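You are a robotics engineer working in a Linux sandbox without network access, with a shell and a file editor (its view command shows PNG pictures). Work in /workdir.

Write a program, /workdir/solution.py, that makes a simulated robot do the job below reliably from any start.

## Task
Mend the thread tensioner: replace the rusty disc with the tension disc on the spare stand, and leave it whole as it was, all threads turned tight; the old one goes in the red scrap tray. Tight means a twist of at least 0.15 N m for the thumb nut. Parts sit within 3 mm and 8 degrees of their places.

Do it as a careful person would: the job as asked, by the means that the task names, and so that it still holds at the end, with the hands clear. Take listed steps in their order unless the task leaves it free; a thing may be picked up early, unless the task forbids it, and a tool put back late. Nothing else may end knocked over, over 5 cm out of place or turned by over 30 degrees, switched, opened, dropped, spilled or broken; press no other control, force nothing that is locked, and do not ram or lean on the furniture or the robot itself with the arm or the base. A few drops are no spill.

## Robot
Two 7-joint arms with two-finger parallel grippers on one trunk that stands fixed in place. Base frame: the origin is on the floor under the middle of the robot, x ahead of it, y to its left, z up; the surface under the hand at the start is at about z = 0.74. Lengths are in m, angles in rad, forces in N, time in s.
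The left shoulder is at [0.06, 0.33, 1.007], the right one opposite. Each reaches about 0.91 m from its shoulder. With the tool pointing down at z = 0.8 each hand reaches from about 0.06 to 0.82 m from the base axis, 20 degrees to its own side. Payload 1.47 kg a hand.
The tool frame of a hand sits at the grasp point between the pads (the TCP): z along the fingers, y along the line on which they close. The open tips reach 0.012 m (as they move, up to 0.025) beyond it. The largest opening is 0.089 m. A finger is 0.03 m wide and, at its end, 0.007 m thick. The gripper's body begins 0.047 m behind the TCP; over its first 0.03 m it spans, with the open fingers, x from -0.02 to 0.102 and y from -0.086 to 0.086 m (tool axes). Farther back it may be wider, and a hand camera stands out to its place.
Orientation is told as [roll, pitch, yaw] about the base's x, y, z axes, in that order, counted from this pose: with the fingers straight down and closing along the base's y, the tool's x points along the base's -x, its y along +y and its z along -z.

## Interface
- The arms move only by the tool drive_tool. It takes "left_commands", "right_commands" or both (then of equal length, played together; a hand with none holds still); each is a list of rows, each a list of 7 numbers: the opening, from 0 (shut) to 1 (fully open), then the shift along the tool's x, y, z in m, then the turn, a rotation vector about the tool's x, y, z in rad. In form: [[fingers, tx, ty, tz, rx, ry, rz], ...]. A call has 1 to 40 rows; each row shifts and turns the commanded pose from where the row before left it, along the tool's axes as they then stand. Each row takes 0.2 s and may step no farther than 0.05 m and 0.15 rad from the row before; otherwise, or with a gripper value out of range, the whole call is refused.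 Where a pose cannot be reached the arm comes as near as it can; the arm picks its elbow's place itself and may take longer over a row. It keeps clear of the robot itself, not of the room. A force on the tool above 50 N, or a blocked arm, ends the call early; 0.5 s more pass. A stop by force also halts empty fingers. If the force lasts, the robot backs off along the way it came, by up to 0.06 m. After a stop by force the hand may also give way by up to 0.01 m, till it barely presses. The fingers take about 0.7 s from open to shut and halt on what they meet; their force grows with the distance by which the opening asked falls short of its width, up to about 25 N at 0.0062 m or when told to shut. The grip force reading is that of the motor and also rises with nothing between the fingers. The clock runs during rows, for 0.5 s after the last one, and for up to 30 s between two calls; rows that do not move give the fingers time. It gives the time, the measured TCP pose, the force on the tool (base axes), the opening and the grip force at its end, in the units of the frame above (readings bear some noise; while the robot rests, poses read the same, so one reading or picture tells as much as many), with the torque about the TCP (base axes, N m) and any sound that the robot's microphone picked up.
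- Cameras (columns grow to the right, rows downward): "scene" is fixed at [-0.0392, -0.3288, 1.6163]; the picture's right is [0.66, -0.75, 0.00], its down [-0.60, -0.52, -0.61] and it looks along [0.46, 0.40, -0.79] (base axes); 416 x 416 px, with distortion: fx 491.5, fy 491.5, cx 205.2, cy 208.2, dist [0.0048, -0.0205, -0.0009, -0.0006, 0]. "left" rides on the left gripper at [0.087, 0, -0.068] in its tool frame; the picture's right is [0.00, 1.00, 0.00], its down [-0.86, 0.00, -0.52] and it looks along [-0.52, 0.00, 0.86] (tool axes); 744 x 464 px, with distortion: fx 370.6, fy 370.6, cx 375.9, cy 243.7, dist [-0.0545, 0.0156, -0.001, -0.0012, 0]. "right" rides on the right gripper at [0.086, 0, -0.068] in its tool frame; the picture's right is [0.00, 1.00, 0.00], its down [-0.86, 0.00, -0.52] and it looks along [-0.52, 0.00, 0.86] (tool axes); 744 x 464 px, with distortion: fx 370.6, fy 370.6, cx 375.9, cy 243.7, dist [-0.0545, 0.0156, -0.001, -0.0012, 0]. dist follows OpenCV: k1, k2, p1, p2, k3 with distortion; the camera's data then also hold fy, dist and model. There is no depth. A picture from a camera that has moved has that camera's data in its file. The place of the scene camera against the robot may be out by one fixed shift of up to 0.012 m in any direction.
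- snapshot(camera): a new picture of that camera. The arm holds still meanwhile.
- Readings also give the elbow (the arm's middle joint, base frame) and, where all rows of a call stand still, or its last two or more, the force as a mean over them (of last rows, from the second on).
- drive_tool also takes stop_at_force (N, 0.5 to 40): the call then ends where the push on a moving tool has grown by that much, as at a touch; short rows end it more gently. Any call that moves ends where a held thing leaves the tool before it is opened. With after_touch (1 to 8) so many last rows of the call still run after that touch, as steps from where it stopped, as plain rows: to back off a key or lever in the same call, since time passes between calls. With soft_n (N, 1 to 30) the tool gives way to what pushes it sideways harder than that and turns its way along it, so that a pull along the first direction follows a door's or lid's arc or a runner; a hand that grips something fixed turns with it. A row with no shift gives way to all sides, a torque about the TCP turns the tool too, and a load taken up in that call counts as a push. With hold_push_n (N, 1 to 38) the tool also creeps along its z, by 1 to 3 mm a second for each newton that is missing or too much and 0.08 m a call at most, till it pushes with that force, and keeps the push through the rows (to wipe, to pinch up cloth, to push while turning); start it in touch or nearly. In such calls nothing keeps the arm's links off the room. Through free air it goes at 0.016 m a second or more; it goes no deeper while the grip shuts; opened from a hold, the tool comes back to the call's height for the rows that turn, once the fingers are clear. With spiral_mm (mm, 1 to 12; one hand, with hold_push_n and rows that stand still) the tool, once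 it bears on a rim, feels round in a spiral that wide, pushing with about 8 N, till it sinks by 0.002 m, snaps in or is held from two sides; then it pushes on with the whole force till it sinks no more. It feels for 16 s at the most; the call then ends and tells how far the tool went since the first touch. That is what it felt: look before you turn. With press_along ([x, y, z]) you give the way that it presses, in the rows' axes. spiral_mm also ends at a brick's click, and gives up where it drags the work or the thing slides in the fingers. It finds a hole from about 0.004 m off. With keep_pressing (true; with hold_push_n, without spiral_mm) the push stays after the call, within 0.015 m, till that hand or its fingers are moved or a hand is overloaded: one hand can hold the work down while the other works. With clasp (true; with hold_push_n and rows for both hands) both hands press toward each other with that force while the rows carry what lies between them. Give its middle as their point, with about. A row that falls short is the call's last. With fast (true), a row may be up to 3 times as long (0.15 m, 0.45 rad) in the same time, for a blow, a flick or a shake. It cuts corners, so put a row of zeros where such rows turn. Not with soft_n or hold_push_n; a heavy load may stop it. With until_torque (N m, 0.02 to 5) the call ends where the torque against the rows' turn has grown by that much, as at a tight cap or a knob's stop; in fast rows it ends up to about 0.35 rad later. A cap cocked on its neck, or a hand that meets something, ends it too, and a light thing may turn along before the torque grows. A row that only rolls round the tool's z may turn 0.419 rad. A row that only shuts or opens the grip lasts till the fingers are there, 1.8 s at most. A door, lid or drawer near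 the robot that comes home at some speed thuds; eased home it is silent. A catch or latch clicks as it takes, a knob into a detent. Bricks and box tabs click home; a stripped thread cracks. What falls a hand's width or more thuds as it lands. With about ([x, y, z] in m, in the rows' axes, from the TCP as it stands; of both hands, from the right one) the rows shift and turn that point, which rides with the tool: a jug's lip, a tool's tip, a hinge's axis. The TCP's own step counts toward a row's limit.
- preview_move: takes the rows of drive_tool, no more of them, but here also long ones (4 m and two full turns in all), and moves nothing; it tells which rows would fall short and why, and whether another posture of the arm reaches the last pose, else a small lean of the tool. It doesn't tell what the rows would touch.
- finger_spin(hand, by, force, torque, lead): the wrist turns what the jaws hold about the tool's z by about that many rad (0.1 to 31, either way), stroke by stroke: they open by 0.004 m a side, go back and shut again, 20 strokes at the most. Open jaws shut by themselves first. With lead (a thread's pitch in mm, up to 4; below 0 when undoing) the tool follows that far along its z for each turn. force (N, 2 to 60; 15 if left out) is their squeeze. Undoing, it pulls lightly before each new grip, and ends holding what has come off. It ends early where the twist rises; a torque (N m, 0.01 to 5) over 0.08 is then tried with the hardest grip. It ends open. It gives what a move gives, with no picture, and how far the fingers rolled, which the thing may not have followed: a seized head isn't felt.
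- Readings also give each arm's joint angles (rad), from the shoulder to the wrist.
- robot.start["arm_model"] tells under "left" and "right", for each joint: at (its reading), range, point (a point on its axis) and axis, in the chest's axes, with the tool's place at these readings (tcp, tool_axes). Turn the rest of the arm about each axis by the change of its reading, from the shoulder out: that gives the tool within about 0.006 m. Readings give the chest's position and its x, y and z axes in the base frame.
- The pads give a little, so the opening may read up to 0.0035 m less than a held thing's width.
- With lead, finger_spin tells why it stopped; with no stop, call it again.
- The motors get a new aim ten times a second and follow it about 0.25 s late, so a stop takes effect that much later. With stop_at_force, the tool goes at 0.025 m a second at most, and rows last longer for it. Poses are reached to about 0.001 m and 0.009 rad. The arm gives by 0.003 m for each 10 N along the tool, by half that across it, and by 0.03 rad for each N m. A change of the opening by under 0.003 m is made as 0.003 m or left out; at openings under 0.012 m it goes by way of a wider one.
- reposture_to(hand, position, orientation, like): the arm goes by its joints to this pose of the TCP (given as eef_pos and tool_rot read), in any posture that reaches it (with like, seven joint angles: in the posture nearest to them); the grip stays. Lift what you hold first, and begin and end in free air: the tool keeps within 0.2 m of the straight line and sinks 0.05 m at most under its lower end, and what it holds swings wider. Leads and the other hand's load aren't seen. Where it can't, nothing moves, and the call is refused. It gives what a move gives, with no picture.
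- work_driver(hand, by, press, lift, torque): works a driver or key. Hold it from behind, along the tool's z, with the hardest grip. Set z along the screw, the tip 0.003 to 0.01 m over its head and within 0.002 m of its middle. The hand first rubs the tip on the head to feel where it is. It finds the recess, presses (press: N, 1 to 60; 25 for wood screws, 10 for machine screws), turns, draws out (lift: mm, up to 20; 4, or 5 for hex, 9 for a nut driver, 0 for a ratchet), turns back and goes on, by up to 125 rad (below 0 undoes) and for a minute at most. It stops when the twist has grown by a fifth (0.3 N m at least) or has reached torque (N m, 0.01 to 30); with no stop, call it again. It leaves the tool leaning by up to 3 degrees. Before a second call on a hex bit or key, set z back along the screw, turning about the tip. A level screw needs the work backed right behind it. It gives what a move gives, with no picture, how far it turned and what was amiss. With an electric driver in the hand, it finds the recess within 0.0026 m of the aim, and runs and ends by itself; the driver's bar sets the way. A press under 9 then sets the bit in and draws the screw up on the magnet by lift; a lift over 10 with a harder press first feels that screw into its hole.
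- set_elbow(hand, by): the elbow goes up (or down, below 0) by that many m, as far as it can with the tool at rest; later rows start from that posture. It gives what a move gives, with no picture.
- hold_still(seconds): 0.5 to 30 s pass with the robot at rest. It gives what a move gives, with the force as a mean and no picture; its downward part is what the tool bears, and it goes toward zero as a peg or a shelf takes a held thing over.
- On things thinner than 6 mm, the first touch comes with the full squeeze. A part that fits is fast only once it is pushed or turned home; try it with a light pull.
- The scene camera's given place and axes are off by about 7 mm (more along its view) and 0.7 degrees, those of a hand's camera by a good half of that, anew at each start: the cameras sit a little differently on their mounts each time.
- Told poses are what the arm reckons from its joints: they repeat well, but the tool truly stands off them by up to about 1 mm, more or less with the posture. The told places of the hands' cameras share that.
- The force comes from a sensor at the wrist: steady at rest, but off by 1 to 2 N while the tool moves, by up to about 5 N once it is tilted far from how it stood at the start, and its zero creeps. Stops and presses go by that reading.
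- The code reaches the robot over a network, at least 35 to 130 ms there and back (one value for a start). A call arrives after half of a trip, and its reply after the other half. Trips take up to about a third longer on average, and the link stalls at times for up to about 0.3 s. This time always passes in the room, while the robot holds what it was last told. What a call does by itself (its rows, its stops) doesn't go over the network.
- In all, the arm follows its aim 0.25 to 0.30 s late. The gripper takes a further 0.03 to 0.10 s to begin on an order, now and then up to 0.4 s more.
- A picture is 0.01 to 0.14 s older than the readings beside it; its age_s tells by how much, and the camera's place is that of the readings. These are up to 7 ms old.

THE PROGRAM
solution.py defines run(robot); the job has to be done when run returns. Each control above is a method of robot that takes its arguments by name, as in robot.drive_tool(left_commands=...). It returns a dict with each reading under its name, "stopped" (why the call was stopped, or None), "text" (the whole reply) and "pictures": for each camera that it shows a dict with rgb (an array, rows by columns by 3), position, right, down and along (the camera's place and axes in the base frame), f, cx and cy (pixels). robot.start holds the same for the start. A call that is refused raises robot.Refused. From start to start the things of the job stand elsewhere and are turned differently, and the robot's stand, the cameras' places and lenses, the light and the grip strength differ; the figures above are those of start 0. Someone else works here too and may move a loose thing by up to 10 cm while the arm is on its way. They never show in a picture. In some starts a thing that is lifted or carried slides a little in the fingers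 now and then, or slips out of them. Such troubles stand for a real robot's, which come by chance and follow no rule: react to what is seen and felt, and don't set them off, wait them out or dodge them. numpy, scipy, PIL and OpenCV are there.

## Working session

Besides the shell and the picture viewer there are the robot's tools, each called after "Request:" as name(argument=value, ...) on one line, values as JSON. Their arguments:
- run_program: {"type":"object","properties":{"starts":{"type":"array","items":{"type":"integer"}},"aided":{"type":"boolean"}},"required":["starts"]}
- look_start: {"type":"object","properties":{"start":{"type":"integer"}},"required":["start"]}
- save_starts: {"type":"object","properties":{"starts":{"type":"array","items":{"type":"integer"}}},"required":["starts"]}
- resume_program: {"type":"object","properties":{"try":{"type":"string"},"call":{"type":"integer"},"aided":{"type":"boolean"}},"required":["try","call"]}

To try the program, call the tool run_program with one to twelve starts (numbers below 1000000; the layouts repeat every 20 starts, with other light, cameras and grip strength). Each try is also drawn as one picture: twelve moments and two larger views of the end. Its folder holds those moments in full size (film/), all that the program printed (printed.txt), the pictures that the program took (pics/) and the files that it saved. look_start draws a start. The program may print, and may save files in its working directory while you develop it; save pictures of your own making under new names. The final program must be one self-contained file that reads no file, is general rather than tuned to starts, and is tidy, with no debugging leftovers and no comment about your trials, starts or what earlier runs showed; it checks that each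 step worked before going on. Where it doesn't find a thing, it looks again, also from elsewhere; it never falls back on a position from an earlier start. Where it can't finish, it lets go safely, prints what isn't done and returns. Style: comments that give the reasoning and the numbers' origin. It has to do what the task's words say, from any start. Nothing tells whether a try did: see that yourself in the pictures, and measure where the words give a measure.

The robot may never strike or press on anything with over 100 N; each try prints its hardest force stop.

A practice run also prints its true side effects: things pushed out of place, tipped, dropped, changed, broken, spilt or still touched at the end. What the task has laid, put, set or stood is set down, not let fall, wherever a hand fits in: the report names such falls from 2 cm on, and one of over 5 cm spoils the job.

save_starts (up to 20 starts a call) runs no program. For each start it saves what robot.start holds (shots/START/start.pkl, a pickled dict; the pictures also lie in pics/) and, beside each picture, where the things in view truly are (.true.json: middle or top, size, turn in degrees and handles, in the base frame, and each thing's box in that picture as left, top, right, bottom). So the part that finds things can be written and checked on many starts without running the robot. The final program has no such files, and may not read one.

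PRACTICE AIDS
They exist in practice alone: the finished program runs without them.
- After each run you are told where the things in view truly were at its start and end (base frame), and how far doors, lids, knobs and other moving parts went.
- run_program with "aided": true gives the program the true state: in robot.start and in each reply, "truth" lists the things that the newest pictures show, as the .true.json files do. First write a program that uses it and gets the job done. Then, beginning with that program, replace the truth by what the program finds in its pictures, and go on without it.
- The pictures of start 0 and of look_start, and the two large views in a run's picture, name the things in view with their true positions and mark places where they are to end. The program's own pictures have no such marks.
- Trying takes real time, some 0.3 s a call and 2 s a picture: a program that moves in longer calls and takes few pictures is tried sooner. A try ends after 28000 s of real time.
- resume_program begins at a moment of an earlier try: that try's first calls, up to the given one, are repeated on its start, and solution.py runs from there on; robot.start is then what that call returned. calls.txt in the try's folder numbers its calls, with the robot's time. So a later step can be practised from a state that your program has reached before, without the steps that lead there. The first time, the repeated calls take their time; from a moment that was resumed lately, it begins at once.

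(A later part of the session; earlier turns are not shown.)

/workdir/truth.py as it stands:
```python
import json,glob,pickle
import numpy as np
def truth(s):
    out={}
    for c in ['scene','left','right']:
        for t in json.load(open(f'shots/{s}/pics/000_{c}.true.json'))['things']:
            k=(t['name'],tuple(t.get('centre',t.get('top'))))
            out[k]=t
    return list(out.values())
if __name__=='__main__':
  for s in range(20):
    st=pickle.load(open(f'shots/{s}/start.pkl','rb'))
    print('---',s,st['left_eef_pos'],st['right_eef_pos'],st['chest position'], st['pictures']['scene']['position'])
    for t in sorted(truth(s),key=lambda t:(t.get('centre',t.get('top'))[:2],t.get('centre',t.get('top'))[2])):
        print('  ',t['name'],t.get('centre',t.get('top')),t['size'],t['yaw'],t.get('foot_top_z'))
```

View /workdir/pics/a.png

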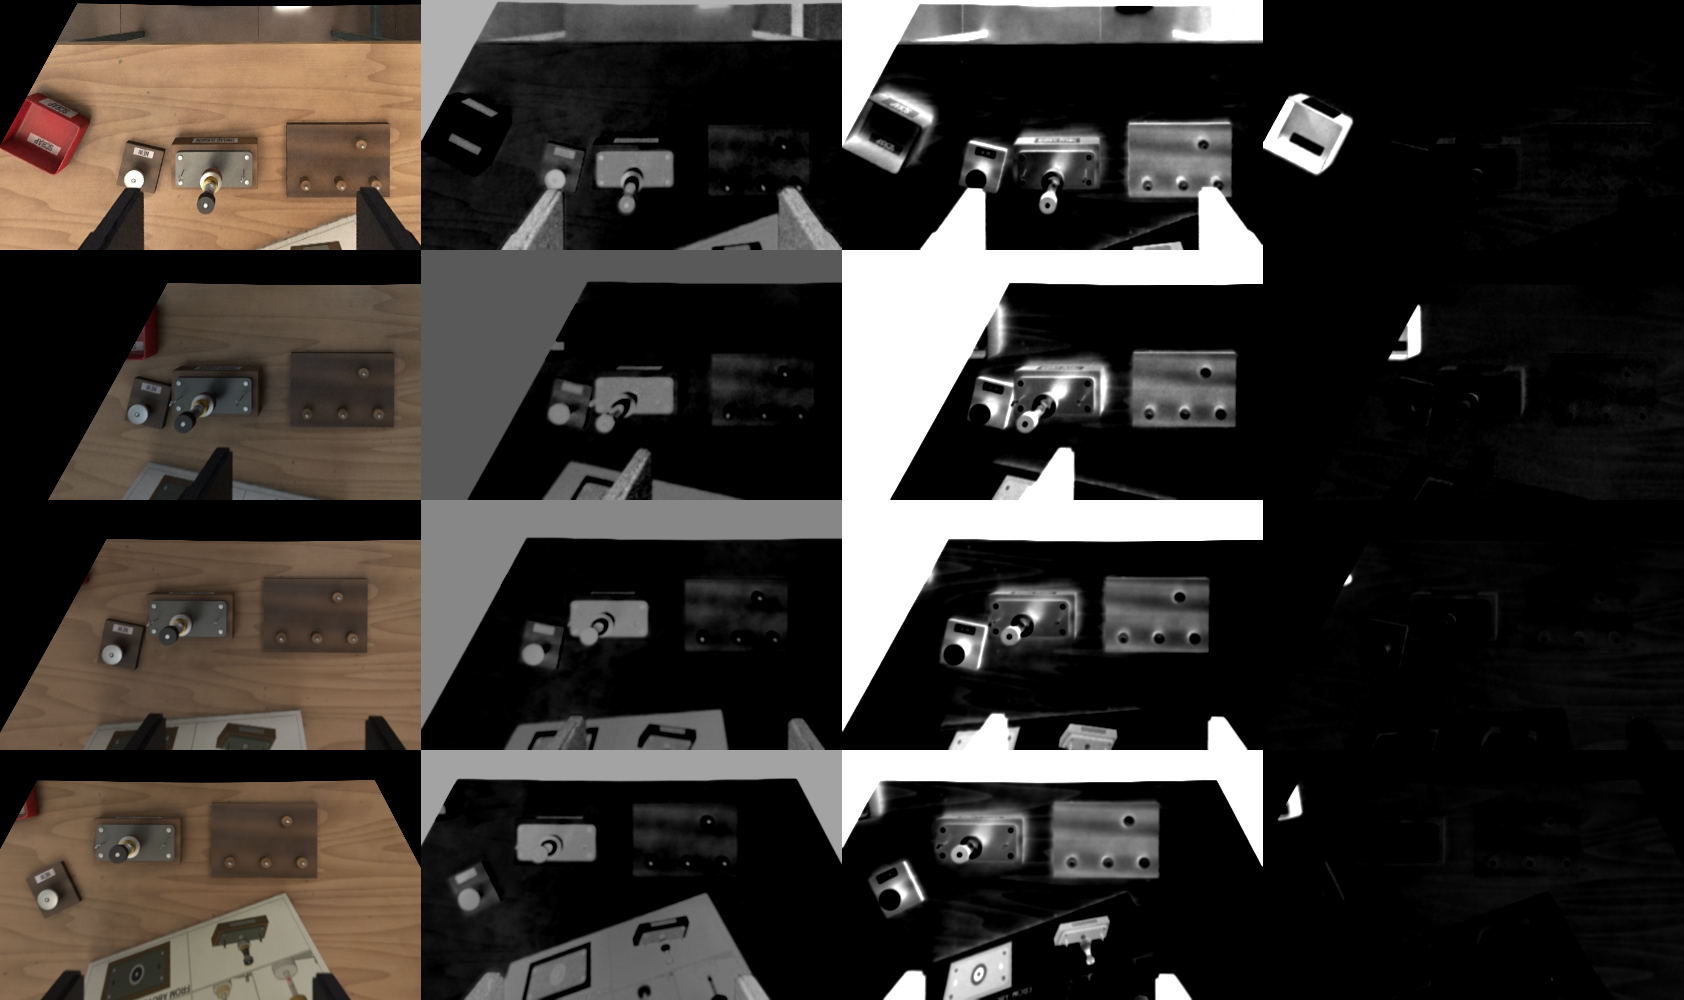

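```bash
mkdir -p /workdir/src; cd /workdir; cat > src/a_head.py <<'E'
"""Mend the thread tensioner: swap its rusty disc for the spare one.

From the top, the post carries the thumb nut, the cone spring, the brass collar,
a tension disc, the rusty disc and a felt washer. The first four are parked on
the peg board, the rusty disc goes into the tray, and the stack is built up
again on the spare disc. The hand on the board's side does all the fitting; the
other one only fetches and carries what lies beyond its reach.

Lengths are in m, angles in rad, forces in N. Heights are counted from the bench.
"""
from collections import namedtuple

import cv2
import numpy as np
from scipy.optimize import least_squares
from scipy.spatial.transform import Rotation

UP = np.array([0.0, 0.0, 1.0])
FLAT = np.array([1.0, 1.0, 0.0])
BENCH_Z = 0.74                          # as the task gives it; refined by a touch

# The make of the things, measured by touch and with a calibrated camera.
POST_TOP = 0.102                        # level with the top of the tight nut
PLATE_TOP, PLATE_SIZE = 0.031, (0.070, 0.150)
SCREWS = np.array([[x, y, 0.0321] for x in (-0.024, 0.024) for y in (-0.064, 0.064)])
BOARD_TOP, BOARD_SIZE = 0.009, (0.150, 0.210)
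PEGS = np.array([[0.04, -0.07, 0], [-0.04, 0.04, 0], [0.04, 0, 0], [0.04, 0.07, 0]])
PEG_SEAT, PIN_TOP = 0.021, 0.028        # the same on the board and on the spare stand
PIN_GLINT = 0.0265                      # the middle of the pin's bright, chamfered end
TRAY_FLOOR, TRAY_RIM, TRAY_SIZE = 0.004, 0.030, (0.110, 0.130)

# radius and height; seat: where its foot belongs on the post; bare: how much of
# its wall the fingertips leave free below them, so as to miss the part beneath;
# rims: (radius, height) of the rims that make its near and its far outline.
Part = namedtuple("Part", "name radius height seat bare rims")
NUT = Part("thumb nut", 0.014, 0.013, 0.089, 0.002, ((0.0137, 0.004), (0.0137, 0.013)))
SPRING = Part("cone spring", 0.011, 0.020, 0.069, 0.002, ((0.0106, 0.001), (0.0078, 0.019)))
COLLAR = Part("brass collar", 0.013, 0.008, 0.061, 0.002, ((0.013, 0.0), (0.013, 0.008)))
DISC = Part("tension disc", 0.019, 0.006, 0.055, 0.0018, ((0.019, 0.0), (0.019, 0.006)))
RUSTY = DISC._replace(name="rusty disc", seat=0.049, bare=0.001)
SPARE = RUSTY._replace(name="spare disc")


class Trouble(Exception):
    """A step did not work, and trying again did not help."""


def turned(yaw):
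    return Rotation.from_euler("z", yaw).as_matrix()


def tip_reach(gap):
    """How far the fingertips stand beyond the TCP. They swing on links of 51.6 mm
    and stand out farthest, 25 mm, at a gap of 21 mm (measured on the bench)."""
    return 0.025 - 0.0516 + np.sqrt(0.0516 ** 2 - ((gap - 0.021) / 2) ** 2)


E
cat > src/b_vision.py <<'E'
# ---------------------------------------------------------------------- seeing

class View:
    """A hand's picture. `mount` corrects the camera's told pose: a rotation
    vector and a shift, both in the camera's own axes."""

    def __init__(self, picture, tcp, axes, gap, mount):
        self.picture, self.tcp, self.axes, self.gap = picture, tcp, axes, gap
        told = np.column_stack([picture["right"], picture["down"], picture["along"]])
        told = Rotation.from_matrix(told).as_matrix()
        self.frame = told @ Rotation.from_rotvec(mount[:3]).as_matrix()
        self.origin = np.array(picture["position"]) + told @ mount[3:]

    def remounted(self, mount):
        return View(self.picture, self.tcp, self.axes, self.gap, mount)

    def pixels(self, points):
        seen = (np.asarray(points) - self.origin) @ self.frame
        depth = np.maximum(seen[..., 2], 1e-3)
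        # The lens model folds over far outside the picture, hence the clip.
        x, y = np.clip(seen[..., 0] / depth, -2, 2), np.clip(seen[..., 1] / depth, -2, 2)
        lens = self.picture
        k1, k2, p1, p2, k3 = lens.get("dist", np.zeros(5))
        r2 = x * x + y * y
        radial = 1 + r2 * (k1 + r2 * (k2 + r2 * k3))
        u = x * radial + 2 * p1 * x * y + p2 * (r2 + 2 * x * x)
        v = y * radial + p1 * (r2 + 2 * y * y) + 2 * p2 * x * y
        return np.stack([lens["f"] * u + lens["cx"],
                         lens.get("fy", lens["f"]) * v + lens["cy"]], -1)

    def unhidden(self):
        """1 where the picture shows the room, 0 where it shows a finger."""
        mask = np.ones(self.picture["rgb"].shape[:2], np.float32)
        tip = tip_reach(self.gap) + 0.001
        for side in (-1, 1):
            corners = [[x, side * (self.gap / 2 + y), z] for x in (-0.017, 0.017)
                       for y, z in ((-0.002, tip), (0.011, tip), (-0.002, -0.06), (0.04, -0.06))]
            outline = self.pixels(self.tcp + np.array(corners) @ self.axes.T)
            cv2.fillConvexPoly(mask, cv2.convexHull(outline.astype(np.int32)), 0.0)
        return mask

    def chart(self, centre, half, cell, image=None):
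        """The picture laid flat on the level plane through `centre`: rows run along
        the base's x and columns along its y, `half` to each side."""
        steps = np.arange(-round(half / cell), round(half / cell) + 1) * cell
        x, y = np.meshgrid(centre[0] + steps, centre[1] + steps, indexing="ij")
        at = self.pixels(np.stack([x, y, np.full_like(x, centre[2])], -1)).astype(np.float32)
        image = self.picture["rgb"].astype(np.float32) if image is None else image
        return cv2.remap(image, at[..., 0], at[..., 1], cv2.INTER_LINEAR)


def summit(score, cell):
    """The offset of a score map's peak from its middle, between cells, and its height."""
    i, j = np.array(np.unravel_index(score[1:-1, 1:-1].argmax(), np.subtract(score.shape, 2))) + 1
    def between(a, b, c):
        return np.clip(0.5 * (a - c) / min(a - 2 * b + c, -1e-9), -1, 1)
    middle = (len(score) - 1) / 2
    return cell * np.array([i + between(*score[i - 1:i + 2, j]) - middle,
                            j + between(*score[i, j - 1:j + 2]) - middle, 0]), score[i, j]


def find_glint(view, guess, radius, search):
    """A bright round spot of steel near `guess`: its middle, and the match from 0 to 1.
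    Steel stands out best from wood and brass in the blue channel."""
    cell = 0.0002
    steps = np.arange(-round(1.7 * radius / cell), round(1.7 * radius / cell) + 1) * cell
    spot = np.clip((radius - np.hypot(*np.meshgrid(steps, steps))) / 0.0006 + 0.5, 0, 1)
    blue = view.chart(guess, search + steps[-1], cell)[..., 2].copy()
    if blue.std() < 2:
        return guess, 0.0
    shift, match = summit(cv2.matchTemplate(blue, spot.astype(np.float32), cv2.TM_CCOEFF_NORMED), cell)
    return guess + shift, match


def find_outline(view, part, guess, search):
    """An upright part near `guess`: the middle of its foot, and how clear its outline is.

    Seen at a slant, the outline is the near half of a low rim and the far half of the
    top rim. Only 55 degrees to either side are used: beyond that the fingers may be.
    The score is the mean share of these arcs along which the colour steps."""
    cell = 0.0002
    span = round(search / cell)
    toward = np.arctan2(*(view.origin - guess)[1::-1])
    score = np.zeros((2 * span + 1, 2 * span + 1), np.float32)
    arc = np.radians(np.linspace(-55, 55, 29))
    for (radius, height), way in zip(part.rims, (toward, toward + np.pi)):
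        chart = view.chart(guess + height * UP, search + radius + 0.002, cell)
        # Square roots even out the cameras' grain between light and shade.
        tone = cv2.GaussianBlur(np.sqrt(chart), (0, 0), 0.0003 / cell)
        slope_x, slope_y = np.gradient(tone, axis=(0, 1))
        middle = (len(chart) - 1) / 2
        for cos, sin in zip(np.cos(way + arc), np.sin(way + arc)):
            at = (middle + radius * sin / cell, middle + radius * cos / cell)
            step = np.linalg.norm(cos * cv2.getRectSubPix(slope_x, score.shape, at)
                                  + sin * cv2.getRectSubPix(slope_y, score.shape, at), axis=2)
            score += step / (step + 0.25)       # so that no single hard edge rules
    shift, clear = summit(score / (2 * len(arc)), cell)
    return guess + shift, clear


class Map:
    """What a wide view shows of the bench, on one level. Colours are taken against
    the bench's own, which cancels the light and the camera's cast."""
    CELL, HALF = 0.003, 0.48

    def __init__(self, view, z):
        # Centre the map where the camera looks.
        along = view.frame[:, 2]
        self.centre = view.origin + along * (z - view.origin[2]) / along[2]
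        self.seen = view.chart(self.centre, self.HALF, self.CELL, view.unhidden()) > 0.99
        tone = np.log(cv2.GaussianBlur(view.picture["rgb"].astype(np.float32), (0, 0), 0.8) + 4)
        tone = view.chart(self.centre, self.HALF, self.CELL, tone)
        ahead = self.point(np.arange(len(tone)), 0)[:, 0]
        bench = self.seen & ((ahead > 0.25) & (ahead < 0.62))[:, None]
        red, green, blue = np.moveaxis(tone - np.median(tone[bench], axis=0), 2, 0)
        def share(value, full):
            return (np.clip(value / full, 0, 1) * self.seen).astype(np.float32)
        self.grey = share(blue - red - 0.08, 0.25)
        self.dark = share(-red - 0.1, 0.3)
        self.red = share(red - green - 0.3, 0.3)
        self.shiny = self.grey * share(blue, 0.4)

    def point(self, row, column):
        cells = np.stack(np.broadcast_arrays(row, column, 0), -1)
        return self.centre + cells * self.CELL - self.HALF * FLAT

    def matches(self, shade, size, most=3):
        """The best places for a patch of this shade with other shades all round it, as
        (score up to 1, middle, yaw). `size` gives a rectangle's sides or a diameter."""
        band = 0.018
        reach = round((np.linalg.norm(size) / 2 + 1.5 * band) / self.CELL)
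        x, y = np.mgrid[-reach:reach + 1, -reach:reach + 1] * self.CELL
        yaws = np.radians(np.arange(-90, 90, 3)) if np.ndim(size) else [0.0]
        scores = []
        for yaw in yaws:
            if np.ndim(size):
                out = np.maximum(abs(x * np.cos(yaw) + y * np.sin(yaw)) - size[0] / 2,
                                 abs(y * np.cos(yaw) - x * np.sin(yaw)) - size[1] / 2)
            else:
                out = np.hypot(x, y) - size / 2
            inside, around = (out < 0) & (out > -band), (out > 0) & (out < band)
            weights = inside / inside.sum() - around / around.sum()
            scores.append(cv2.filter2D(shade, -1, weights, borderType=cv2.BORDER_CONSTANT))
        best, which = np.max(scores, axis=0), np.argmax(scores, axis=0)
        found = []
        for _ in range(most):
            i, j = np.unravel_index(best.argmax(), best.shape)
            found.append((best[i, j], self.point(i, j), yaws[which[i, j]]))
            cv2.circle(best, (int(j), int(i)), round(np.min(size) / self.CELL), -1.0, -1)
        return found


def find_tensioner(view, bench):
    """A grey plate with bright screws at its corners (the card's print of it has dull
    ones, and paper all round). Gives the post's foot and the plate's yaw, or None."""
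    chart = Map(view, bench + PLATE_TOP)
    for score, middle, yaw in chart.matches(chart.grey, PLATE_SIZE):
        foot = middle * FLAT + bench * UP
        screws = [find_glint(view, foot + screw, 0.004, 0.008)[1] for screw in SCREWS @ turned(yaw).T]
        if score > 0.5 and np.median(screws) > 0.7:
            return foot, yaw
    return None


def find_pegs(view, bench, taken=()):
    """The feet of the board's four pegs, or None. The outline leaves a half turn open;
    what stands on the board (bare pins, or the parts in `taken`) decides it."""
    chart = Map(view, bench + BOARD_TOP)
    score, middle, yaw = chart.matches(chart.dark, BOARD_SIZE, 1)[0]
    choices = []
    for way in (yaw, yaw + np.pi):
        feet = middle * FLAT + bench * UP + PEGS @ turned(way).T
        signs = [find_outline(view, taken[k], foot + PEG_SEAT * UP, 0.008)[1] if k in taken
                 else find_glint(view, foot + PIN_GLINT * UP, 0.003, 0.008)[1]
                 for k, foot in enumerate(feet)]
        choices.append((np.mean(signs), feet))
    sign, feet = max(choices, key=lambda choice: choice[0])
    return feet if score > 0.5 else None


def find_tray(view, bench):
    """The middle of the red tray, on the bench's level, or None."""
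    chart = Map(view, bench + TRAY_RIM - 0.005)
    # Closing covers the white labels.
    red = cv2.morphologyEx(chart.red, cv2.MORPH_CLOSE, np.ones((11, 11), np.uint8))
    score, middle, _ = chart.matches(red, TRAY_SIZE, 1)[0]
    return middle * FLAT + bench * UP if score > 0.7 else None


def find_spare(view, bench, others):
    """The foot of the spare stand's peg, or None: a bright disc that is none of `others`."""
    chart = Map(view, bench + PEG_SEAT + SPARE.height)
    for score, middle, _ in chart.matches(chart.shiny, 2 * SPARE.radius, 5):
        foot = middle * FLAT + bench * UP
        if score > 0.6 and all(np.linalg.norm(foot - other) > 0.06 for other in others):
            return foot
    return None


E
cat > t9.py <<'E'
import pickle,time
exec(open('src/a_head.py').read()+open('src/b_vision.py').read())
from truth import truth
np.set_printoptions(precision=1,suppress=True,linewidth=200)
R0=np.diag([-1.,1,-1])
for s in range(20):
    st=pickle.load(open(f'shots/{s}/start.pkl','rb'));T={}
    for t in truth(s):
        if 'centre' in t: T['spare' if t['name']=='tension disc' and t['centre'][2]<.78 else t['name']]=np.array(t['centre'])
    P=T['thumb nut']
    for h in ['left','right']:
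        v=View(st['pictures'][h],np.array(st[h+'_eef_pos']),R0,0.089,np.zeros(6));t0=time.time()
        e=lambda a,b:'   None   ' if a is None else '%4.0f %4.0f '%tuple((a-b)[:2]*1000)
        a=find_tensioner(v,0.74);b=find_pegs(v,0.74);c=find_tray(v,0.74);d=find_spare(v,0.74,[P*FLAT+.74*UP])
        m=Map(v,0.771);m2=Map(v,0.749);m3=Map(v,0.767)
        sc=[x[0] for x in m.matches(m.grey,PLATE_SIZE,2)+m2.matches(m2.dark,BOARD_SIZE,2)+m3.matches(m3.shiny,0.038,3)]
        print(s,h[0],'|',e(a and a[0],P),'|',e(None if b is None else b[0],P+[0.04,0.18,0]),'|',e(c,T['scrap tray']),'|',e(d,T['spare']),'|',' '.join('%.2f'%x for x in sc))
E
time python3 t9.py
```

```text
0 l |   -1    4  |    0   -3  |   -0   22  |   -3    7  | 0.84 0.51 0.84 0.38 0.93 0.60 0.58
0 r |   -5    3  |    None    |    None    |   -4    0  | 0.83 0.62 0.44 0.41 0.89 0.70 0.54
1 l |   -7   -0  |  -12   -7  |   -2   11  |  -10    4  | 0.83 0.59 0.80 0.40 0.83 0.60 0.56
1 r |  -10   -7  |    None    |   -4    1  |   -9   -3  | 0.77 0.60 0.46 0.38 0.93 0.71 0.61
2 l |   -3   -7  |   -5  -11  |   -0   -8  |   -0   -6  | 0.85 0.54 0.84 0.44 0.96 0.50 0.48
2 r |    2   -2  |    None    |    2    3  |   -1    2  | 0.86 0.49 0.41 0.38 0.93 0.52 0.51
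3 l |    0   -1  |   -2   -1  |    None    |  241  344  | 0.85 0.46 0.84 0.53 0.64 0.52 0.51
3 r |   -1   -5  |  231 -808  |    None    |    2   -2  | 0.95 0.52 0.53 0.42 0.90 0.57 0.53
4 l |    3   -1  |    7   -8  |    None    |    1    2  | 0.91 0.53 0.78 0.35 0.90 0.63 0.53
4 r |    None    |    None    |    None    |    2    3  | 0.79 0.56 0.43 0.37 0.95 0.59 0.56
5 l |   -3    4  |  450  146  |    None    |   -4    3  | 0.92 0.55 0.79 0.76 0.94 0.55 0.51
5 r |   -2    6  |    None    |   -3   -0  |   -1    2  | 0.91 0.50 0.42 0.41 0.95 0.55 0.54
6 l |   -3    7  |   -4    0  |    None    |   -1    9  | 0.87 0.55 0.85 0.33 0.92 0.50 0.47
6 r |    0   -3  |    None    |   -0   -2  |   -2   -4  | 0.85 0.56 0.42 0.42 0.90 0.55 0.52
7 l |   -4   -0  |   -6   -4  |    None    |   -2   -0  | 0.82 0.57 0.74 0.34 0.92 0.59 0.51
7 r |    0    1  |    None    |    2    2  |   -1   -2  | 0.84 0.60 0.48 0.40 0.94 0.63 0.48
8 l |    5   -5  |    3   -6  |    None    |    6   -7  | 0.89 0.53 0.81 0.35 0.94 0.50 0.49
8 r |   -5    4  |    None    |    None    |   -5    5  | 0.89 0.62 0.46 0.42 0.92 0.58 0.56
9 l |   -2    4  |   -1   -4  |    None    |   -4    7  | 0.85 0.55 0.79 0.38 0.95 0.51 0.50
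9 r |    9   -4  |    None    |   11   -3  |   10   -4  | 0.82 0.60 0.43 0.43 0.94 0.59 0.54
10 l |   -6    2  |   -5   -2  |    None    |  -10    5  | 0.83 0.50 0.87 0.37 0.96 0.54 0.53
10 r |   -1    0  |  120 -812  |    1   -2  |    1    0  | 0.82 0.67 0.55 0.48 0.92 0.66 0.53
11 l |   -2    1  |   -3   -3  |    None    |   -1    0  | 0.92 0.56 0.90 0.56 0.95 0.74 0.54
11 r |   -3    2  |  212 -810  |   -5    6  |   -2    4  | 0.94 0.61 0.54 0.45 0.88 0.62 0.53
12 l |   -1   -2  |   -0   -0  |    None    |   -5   -5  | 0.89 0.51 0.83 0.57 0.95 0.59 0.54
12 r |   -4    0  |  448 -320  |    None    |   -2   -3  | 0.95 0.64 0.67 0.40 0.93 0.49 0.48
13 l |    0    3  |    None    |   -0   16  |    None    | 0.86 0.53 0.45 0.38 0.51 0.48 0.47
13 r |   -4    2  |  158 -425  |   -4   -0  |   -2   -0  | 0.82 0.51 0.51 0.46 0.94 0.54 0.52
14 l |    None    |   -8    8  |    None    | -389  616  | 0.64 0.57 0.61 0.48 0.60 0.52 0.48
14 r |   -1   -5  |    None    |    0   -2  |   -0   -4  | 0.87 0.54 0.49 0.41 0.95 0.67 0.62
15 l |   -3    8  |   -2    1  |    None    |   -4   10  | 0.77 0.52 0.87 0.39 0.93 0.53 0.52
15 r |   -4   -8  |    None    |    4   -1  |   -8   -6  | 0.81 0.61 0.42 0.37 0.89 0.62 0.60
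16 l |    3   -8  |    2   -3  |    0  -14  |    3  -13  | 0.84 0.55 0.71 0.38 0.82 0.51 0.50
16 r |   -7   -7  |    None    |   -5   -4  |   -8   -6  | 0.83 0.54 0.48 0.38 0.93 0.56 0.49
17 l |   -6   -0  |   -4   -4  |  -11   17  |   -6    3  | 0.86 0.52 0.75 0.55 0.95 0.60 0.52
17 r |   -6    2  |    None    |   -2    1  |   -3    2  | 0.91 0.58 0.46 0.35 0.92 0.55 0.54
18 l |   -4    2  |   -2   -5  |    None    |   -4    5  | 0.81 0.53 0.83 0.37 0.94 0.65 0.50
18 r |    1    3  |  -81  130  |    4    4  |    0    3  | 0.84 0.58 0.56 0.44 0.96 0.64 0.51
19 l |   -1   -2  |    0   -3  |    None    |   -1   -3  | 0.94 0.54 0.85 0.31 0.96 0.51 0.50
19 r |    1    0  |    None    |    None    |    1   -1  | 0.93 0.51 0.42 0.40 0.91 0.60 0.56
real	0m51.248s
user	0m45.611s
sys	0m3.041s
```

```bash
cd /workdir && ls && cat src/a_head.py src/b_vision.py
```

```text
exp.py
lib0.py
lib1.py
pics
runs
shots
show.py
solution.py
src
start0
t1.py
t2.py
t3.py
t4.py
t5.py
t6.py
t7.py
t8.py
t9.py
truth.py
vis0.py
"""Mend the thread tensioner: swap its rusty disc for the spare one.

From the top, the post carries the thumb nut, the cone spring, the brass collar,
a tension disc, the rusty disc and a felt washer. The first four are parked on
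the peg board, the rusty disc goes into the tray, and the stack is built up
again on the spare disc. The hand on the board's side does all the fitting; the
other one only fetches and carries what lies beyond its reach.

Lengths are in m, angles in rad, forces in N. Heights are counted from the bench.
"""
from collections import namedtuple

import cv2
import numpy as np
from scipy.optimize import least_squares
from scipy.spatial.transform import Rotation

UP = np.array([0.0, 0.0, 1.0])
FLAT = np.array([1.0, 1.0, 0.0])
BENCH_Z = 0.74                          # as the task gives it; refined by a touch

# The make of the things, measured by touch and with a calibrated camera.
POST_TOP = 0.102                        # level with the top of the tight nut
PLATE_TOP, PLATE_SIZE = 0.031, (0.070, 0.150)
SCREWS = np.array([[x, y, 0.0321] for x in (-0.024, 0.024) for y in (-0.064, 0.064)])
BOARD_TOP, BOARD_SIZE = 0.009, (0.150, 0.210)
PEGS = np.array([[0.04, -0.07, 0], [-0.04, 0.04, 0], [0.04, 0, 0], [0.04, 0.07, 0]])
PEG_SEAT, PIN_TOP = 0.021, 0.028        # the same on the board and on the spare stand
PIN_GLINT = 0.0265                      # the middle of the pin's bright, chamfered end
TRAY_FLOOR, TRAY_RIM, TRAY_SIZE = 0.004, 0.030, (0.110, 0.130)

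# radius and height; seat: where its foot belongs on the post; bare: how much of
# its wall the fingertips leave free below them, so as to miss the part beneath;
# rims: (radius, height) of the rims that make its near and its far outline.
Part = namedtuple("Part", "name radius height seat bare rims")
NUT = Part("thumb nut", 0.014, 0.013, 0.089, 0.002, ((0.0137, 0.004), (0.0137, 0.013)))
SPRING = Part("cone spring", 0.011, 0.020, 0.069, 0.002, ((0.0106, 0.001), (0.0078, 0.019)))
COLLAR = Part("brass collar", 0.013, 0.008, 0.061, 0.002, ((0.013, 0.0), (0.013, 0.008)))
DISC = Part("tension disc", 0.019, 0.006, 0.055, 0.0018, ((0.019, 0.0), (0.019, 0.006)))
RUSTY = DISC._replace(name="rusty disc", seat=0.049, bare=0.001)
SPARE = RUSTY._replace(name="spare disc")


class Trouble(Exception):
    """A step did not work, and trying again did not help."""


def turned(yaw):
    return Rotation.from_euler("z", yaw).as_matrix()


def tip_reach(gap):
    """How far the fingertips stand beyond the TCP. They swing on links of 51.6 mm
    and stand out farthest, 25 mm, at a gap of 21 mm (measured on the bench)."""
    return 0.025 - 0.0516 + np.sqrt(0.0516 ** 2 - ((gap - 0.021) / 2) ** 2)


# ---------------------------------------------------------------------- seeing

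class View:
    """A hand's picture. `mount` corrects the camera's told pose: a rotation
    vector and a shift, both in the camera's own axes."""

    def __init__(self, picture, tcp, axes, gap, mount):
        self.picture, self.tcp, self.axes, self.gap = picture, tcp, axes, gap
        told = np.column_stack([picture["right"], picture["down"], picture["along"]])
        told = Rotation.from_matrix(told).as_matrix()
        self.frame = told @ Rotation.from_rotvec(mount[:3]).as_matrix()
        self.origin = np.array(picture["position"]) + told @ mount[3:]

    def remounted(self, mount):
        return View(self.picture, self.tcp, self.axes, self.gap, mount)

    def pixels(self, points):
        seen = (np.asarray(points) - self.origin) @ self.frame
        depth = np.maximum(seen[..., 2], 1e-3)
        # The lens model folds over far outside the picture, hence the clip.
        x, y = np.clip(seen[..., 0] / depth, -2, 2), np.clip(seen[..., 1] / depth, -2, 2)
        lens = self.picture
        k1, k2, p1, p2, k3 = lens.get("dist", np.zeros(5))
        r2 = x * x + y * y
        radial = 1 + r2 * (k1 + r2 * (k2 + r2 * k3))
        u = x * radial + 2 * p1 * x * y + p2 * (r2 + 2 * x * x)
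        v = y * radial + p1 * (r2 + 2 * y * y) + 2 * p2 * x * y
        return np.stack([lens["f"] * u + lens["cx"],
                         lens.get("fy", lens["f"]) * v + lens["cy"]], -1)

    def unhidden(self):
        """1 where the picture shows the room, 0 where it shows a finger."""
        mask = np.ones(self.picture["rgb"].shape[:2], np.float32)
        tip = tip_reach(self.gap) + 0.001
        for side in (-1, 1):
            corners = [[x, side * (self.gap / 2 + y), z] for x in (-0.017, 0.017)
                       for y, z in ((-0.002, tip), (0.011, tip), (-0.002, -0.06), (0.04, -0.06))]
            outline = self.pixels(self.tcp + np.array(corners) @ self.axes.T)
            cv2.fillConvexPoly(mask, cv2.convexHull(outline.astype(np.int32)), 0.0)
        return mask

    def chart(self, centre, half, cell, image=None):
        """The picture laid flat on the level plane through `centre`: rows run along
        the base's x and columns along its y, `half` to each side."""
        steps = np.arange(-round(half / cell), round(half / cell) + 1) * cell
        x, y = np.meshgrid(centre[0] + steps, centre[1] + steps, indexing="ij")
        at = self.pixels(np.stack([x, y, np.full_like(x, centre[2])], -1)).astype(np.float32)
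        image = self.picture["rgb"].astype(np.float32) if image is None else image
        return cv2.remap(image, at[..., 0], at[..., 1], cv2.INTER_LINEAR)


def summit(score, cell):
    """The offset of a score map's peak from its middle, between cells, and its height."""
    i, j = np.array(np.unravel_index(score[1:-1, 1:-1].argmax(), np.subtract(score.shape, 2))) + 1
    def between(a, b, c):
        return np.clip(0.5 * (a - c) / min(a - 2 * b + c, -1e-9), -1, 1)
    middle = (len(score) - 1) / 2
    return cell * np.array([i + between(*score[i - 1:i + 2, j]) - middle,
                            j + between(*score[i, j - 1:j + 2]) - middle, 0]), score[i, j]


def find_glint(view, guess, radius, search):
    """A bright round spot of steel near `guess`: its middle, and the match from 0 to 1.
    Steel stands out best from wood and brass in the blue channel."""
    cell = 0.0002
    steps = np.arange(-round(1.7 * radius / cell), round(1.7 * radius / cell) + 1) * cell
    spot = np.clip((radius - np.hypot(*np.meshgrid(steps, steps))) / 0.0006 + 0.5, 0, 1)
    blue = view.chart(guess, search + steps[-1], cell)[..., 2].copy()
    if blue.std() < 2:
        return guess, 0.0
    shift, match = summit(cv2.matchTemplate(blue, spot.astype(np.float32), cv2.TM_CCOEFF_NORMED), cell)
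    return guess + shift, match


def find_outline(view, part, guess, search):
    """An upright part near `guess`: the middle of its foot, and how clear its outline is.

    Seen at a slant, the outline is the near half of a low rim and the far half of the
    top rim. Only 55 degrees to either side are used: beyond that the fingers may be.
    The score is the mean share of these arcs along which the colour steps."""
    cell = 0.0002
    span = round(search / cell)
    toward = np.arctan2(*(view.origin - guess)[1::-1])
    score = np.zeros((2 * span + 1, 2 * span + 1), np.float32)
    arc = np.radians(np.linspace(-55, 55, 29))
    for (radius, height), way in zip(part.rims, (toward, toward + np.pi)):
        chart = view.chart(guess + height * UP, search + radius + 0.002, cell)
        # Square roots even out the cameras' grain between light and shade.
        tone = cv2.GaussianBlur(np.sqrt(chart), (0, 0), 0.0003 / cell)
        slope_x, slope_y = np.gradient(tone, axis=(0, 1))
        middle = (len(chart) - 1) / 2
        for cos, sin in zip(np.cos(way + arc), np.sin(way + arc)):
            at = (middle + radius * sin / cell, middle + radius * cos / cell)
            step = np.linalg.norm(cos * cv2.getRectSubPix(slope_x, score.shape, at)
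                                  + sin * cv2.getRectSubPix(slope_y, score.shape, at), axis=2)
            score += step / (step + 0.25)       # so that no single hard edge rules
    shift, clear = summit(score / (2 * len(arc)), cell)
    return guess + shift, clear


class Map:
    """What a wide view shows of the bench, on one level. Colours are taken against
    the bench's own, which cancels the light and the camera's cast."""
    CELL, HALF = 0.003, 0.48

    def __init__(self, view, z):
        # Centre the map where the camera looks.
        along = view.frame[:, 2]
        self.centre = view.origin + along * (z - view.origin[2]) / along[2]
        self.seen = view.chart(self.centre, self.HALF, self.CELL, view.unhidden()) > 0.99
        tone = np.log(cv2.GaussianBlur(view.picture["rgb"].astype(np.float32), (0, 0), 0.8) + 4)
        tone = view.chart(self.centre, self.HALF, self.CELL, tone)
        ahead = self.point(np.arange(len(tone)), 0)[:, 0]
        bench = self.seen & ((ahead > 0.25) & (ahead < 0.62))[:, None]
        red, green, blue = np.moveaxis(tone - np.median(tone[bench], axis=0), 2, 0)
        def share(value, full):
            return (np.clip(value / full, 0, 1) * self.seen).astype(np.float32)
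        self.grey = share(blue - red - 0.08, 0.25)
        self.dark = share(-red - 0.1, 0.3)
        self.red = share(red - green - 0.3, 0.3)
        self.shiny = self.grey * share(blue, 0.4)

    def point(self, row, column):
        cells = np.stack(np.broadcast_arrays(row, column, 0), -1)
        return self.centre + cells * self.CELL - self.HALF * FLAT

    def matches(self, shade, size, most=3):
        """The best places for a patch of this shade with other shades all round it, as
        (score up to 1, middle, yaw). `size` gives a rectangle's sides or a diameter."""
        band = 0.018
        reach = round((np.linalg.norm(size) / 2 + 1.5 * band) / self.CELL)
        x, y = np.mgrid[-reach:reach + 1, -reach:reach + 1] * self.CELL
        yaws = np.radians(np.arange(-90, 90, 3)) if np.ndim(size) else [0.0]
        scores = []
        for yaw in yaws:
            if np.ndim(size):
                out = np.maximum(abs(x * np.cos(yaw) + y * np.sin(yaw)) - size[0] / 2,
                                 abs(y * np.cos(yaw) - x * np.sin(yaw)) - size[1] / 2)
            else:
                out = np.hypot(x, y) - size / 2
            inside, around = (out < 0) & (out > -band), (out > 0) & (out < band)
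            weights = inside / inside.sum() - around / around.sum()
            scores.append(cv2.filter2D(shade, -1, weights, borderType=cv2.BORDER_CONSTANT))
        best, which = np.max(scores, axis=0), np.argmax(scores, axis=0)
        found = []
        for _ in range(most):
            i, j = np.unravel_index(best.argmax(), best.shape)
            found.append((best[i, j], self.point(i, j), yaws[which[i, j]]))
            cv2.circle(best, (int(j), int(i)), round(np.min(size) / self.CELL), -1.0, -1)
        return found


def find_tensioner(view, bench):
    """A grey plate with bright screws at its corners (the card's print of it has dull
    ones, and paper all round). Gives the post's foot and the plate's yaw, or None."""
    chart = Map(view, bench + PLATE_TOP)
    for score, middle, yaw in chart.matches(chart.grey, PLATE_SIZE):
        foot = middle * FLAT + bench * UP
        screws = [find_glint(view, foot + screw, 0.004, 0.008)[1] for screw in SCREWS @ turned(yaw).T]
        if score > 0.5 and np.median(screws) > 0.7:
            return foot, yaw
    return None


def find_pegs(view, bench, taken=()):
    """The feet of the board's four pegs, or None. The outline leaves a half turn open;
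    what stands on the board (bare pins, or the parts in `taken`) decides it."""
    chart = Map(view, bench + BOARD_TOP)
    score, middle, yaw = chart.matches(chart.dark, BOARD_SIZE, 1)[0]
    choices = []
    for way in (yaw, yaw + np.pi):
        feet = middle * FLAT + bench * UP + PEGS @ turned(way).T
        signs = [find_outline(view, taken[k], foot + PEG_SEAT * UP, 0.008)[1] if k in taken
                 else find_glint(view, foot + PIN_GLINT * UP, 0.003, 0.008)[1]
                 for k, foot in enumerate(feet)]
        choices.append((np.mean(signs), feet))
    sign, feet = max(choices, key=lambda choice: choice[0])
    return feet if score > 0.5 else None


def find_tray(view, bench):
    """The middle of the red tray, on the bench's level, or None."""
    chart = Map(view, bench + TRAY_RIM - 0.005)
    # Closing covers the white labels.
    red = cv2.morphologyEx(chart.red, cv2.MORPH_CLOSE, np.ones((11, 11), np.uint8))
    score, middle, _ = chart.matches(red, TRAY_SIZE, 1)[0]
    return middle * FLAT + bench * UP if score > 0.7 else None


def find_spare(view, bench, others):
    """The foot of the spare stand's peg, or None: a bright disc that is none of `others`."""
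    chart = Map(view, bench + PEG_SEAT + SPARE.height)
    for score, middle, _ in chart.matches(chart.shiny, 2 * SPARE.radius, 5):
        foot = middle * FLAT + bench * UP
        if score > 0.6 and all(np.linalg.norm(foot - other) > 0.06 for other in others):
            return foot
    return None
```

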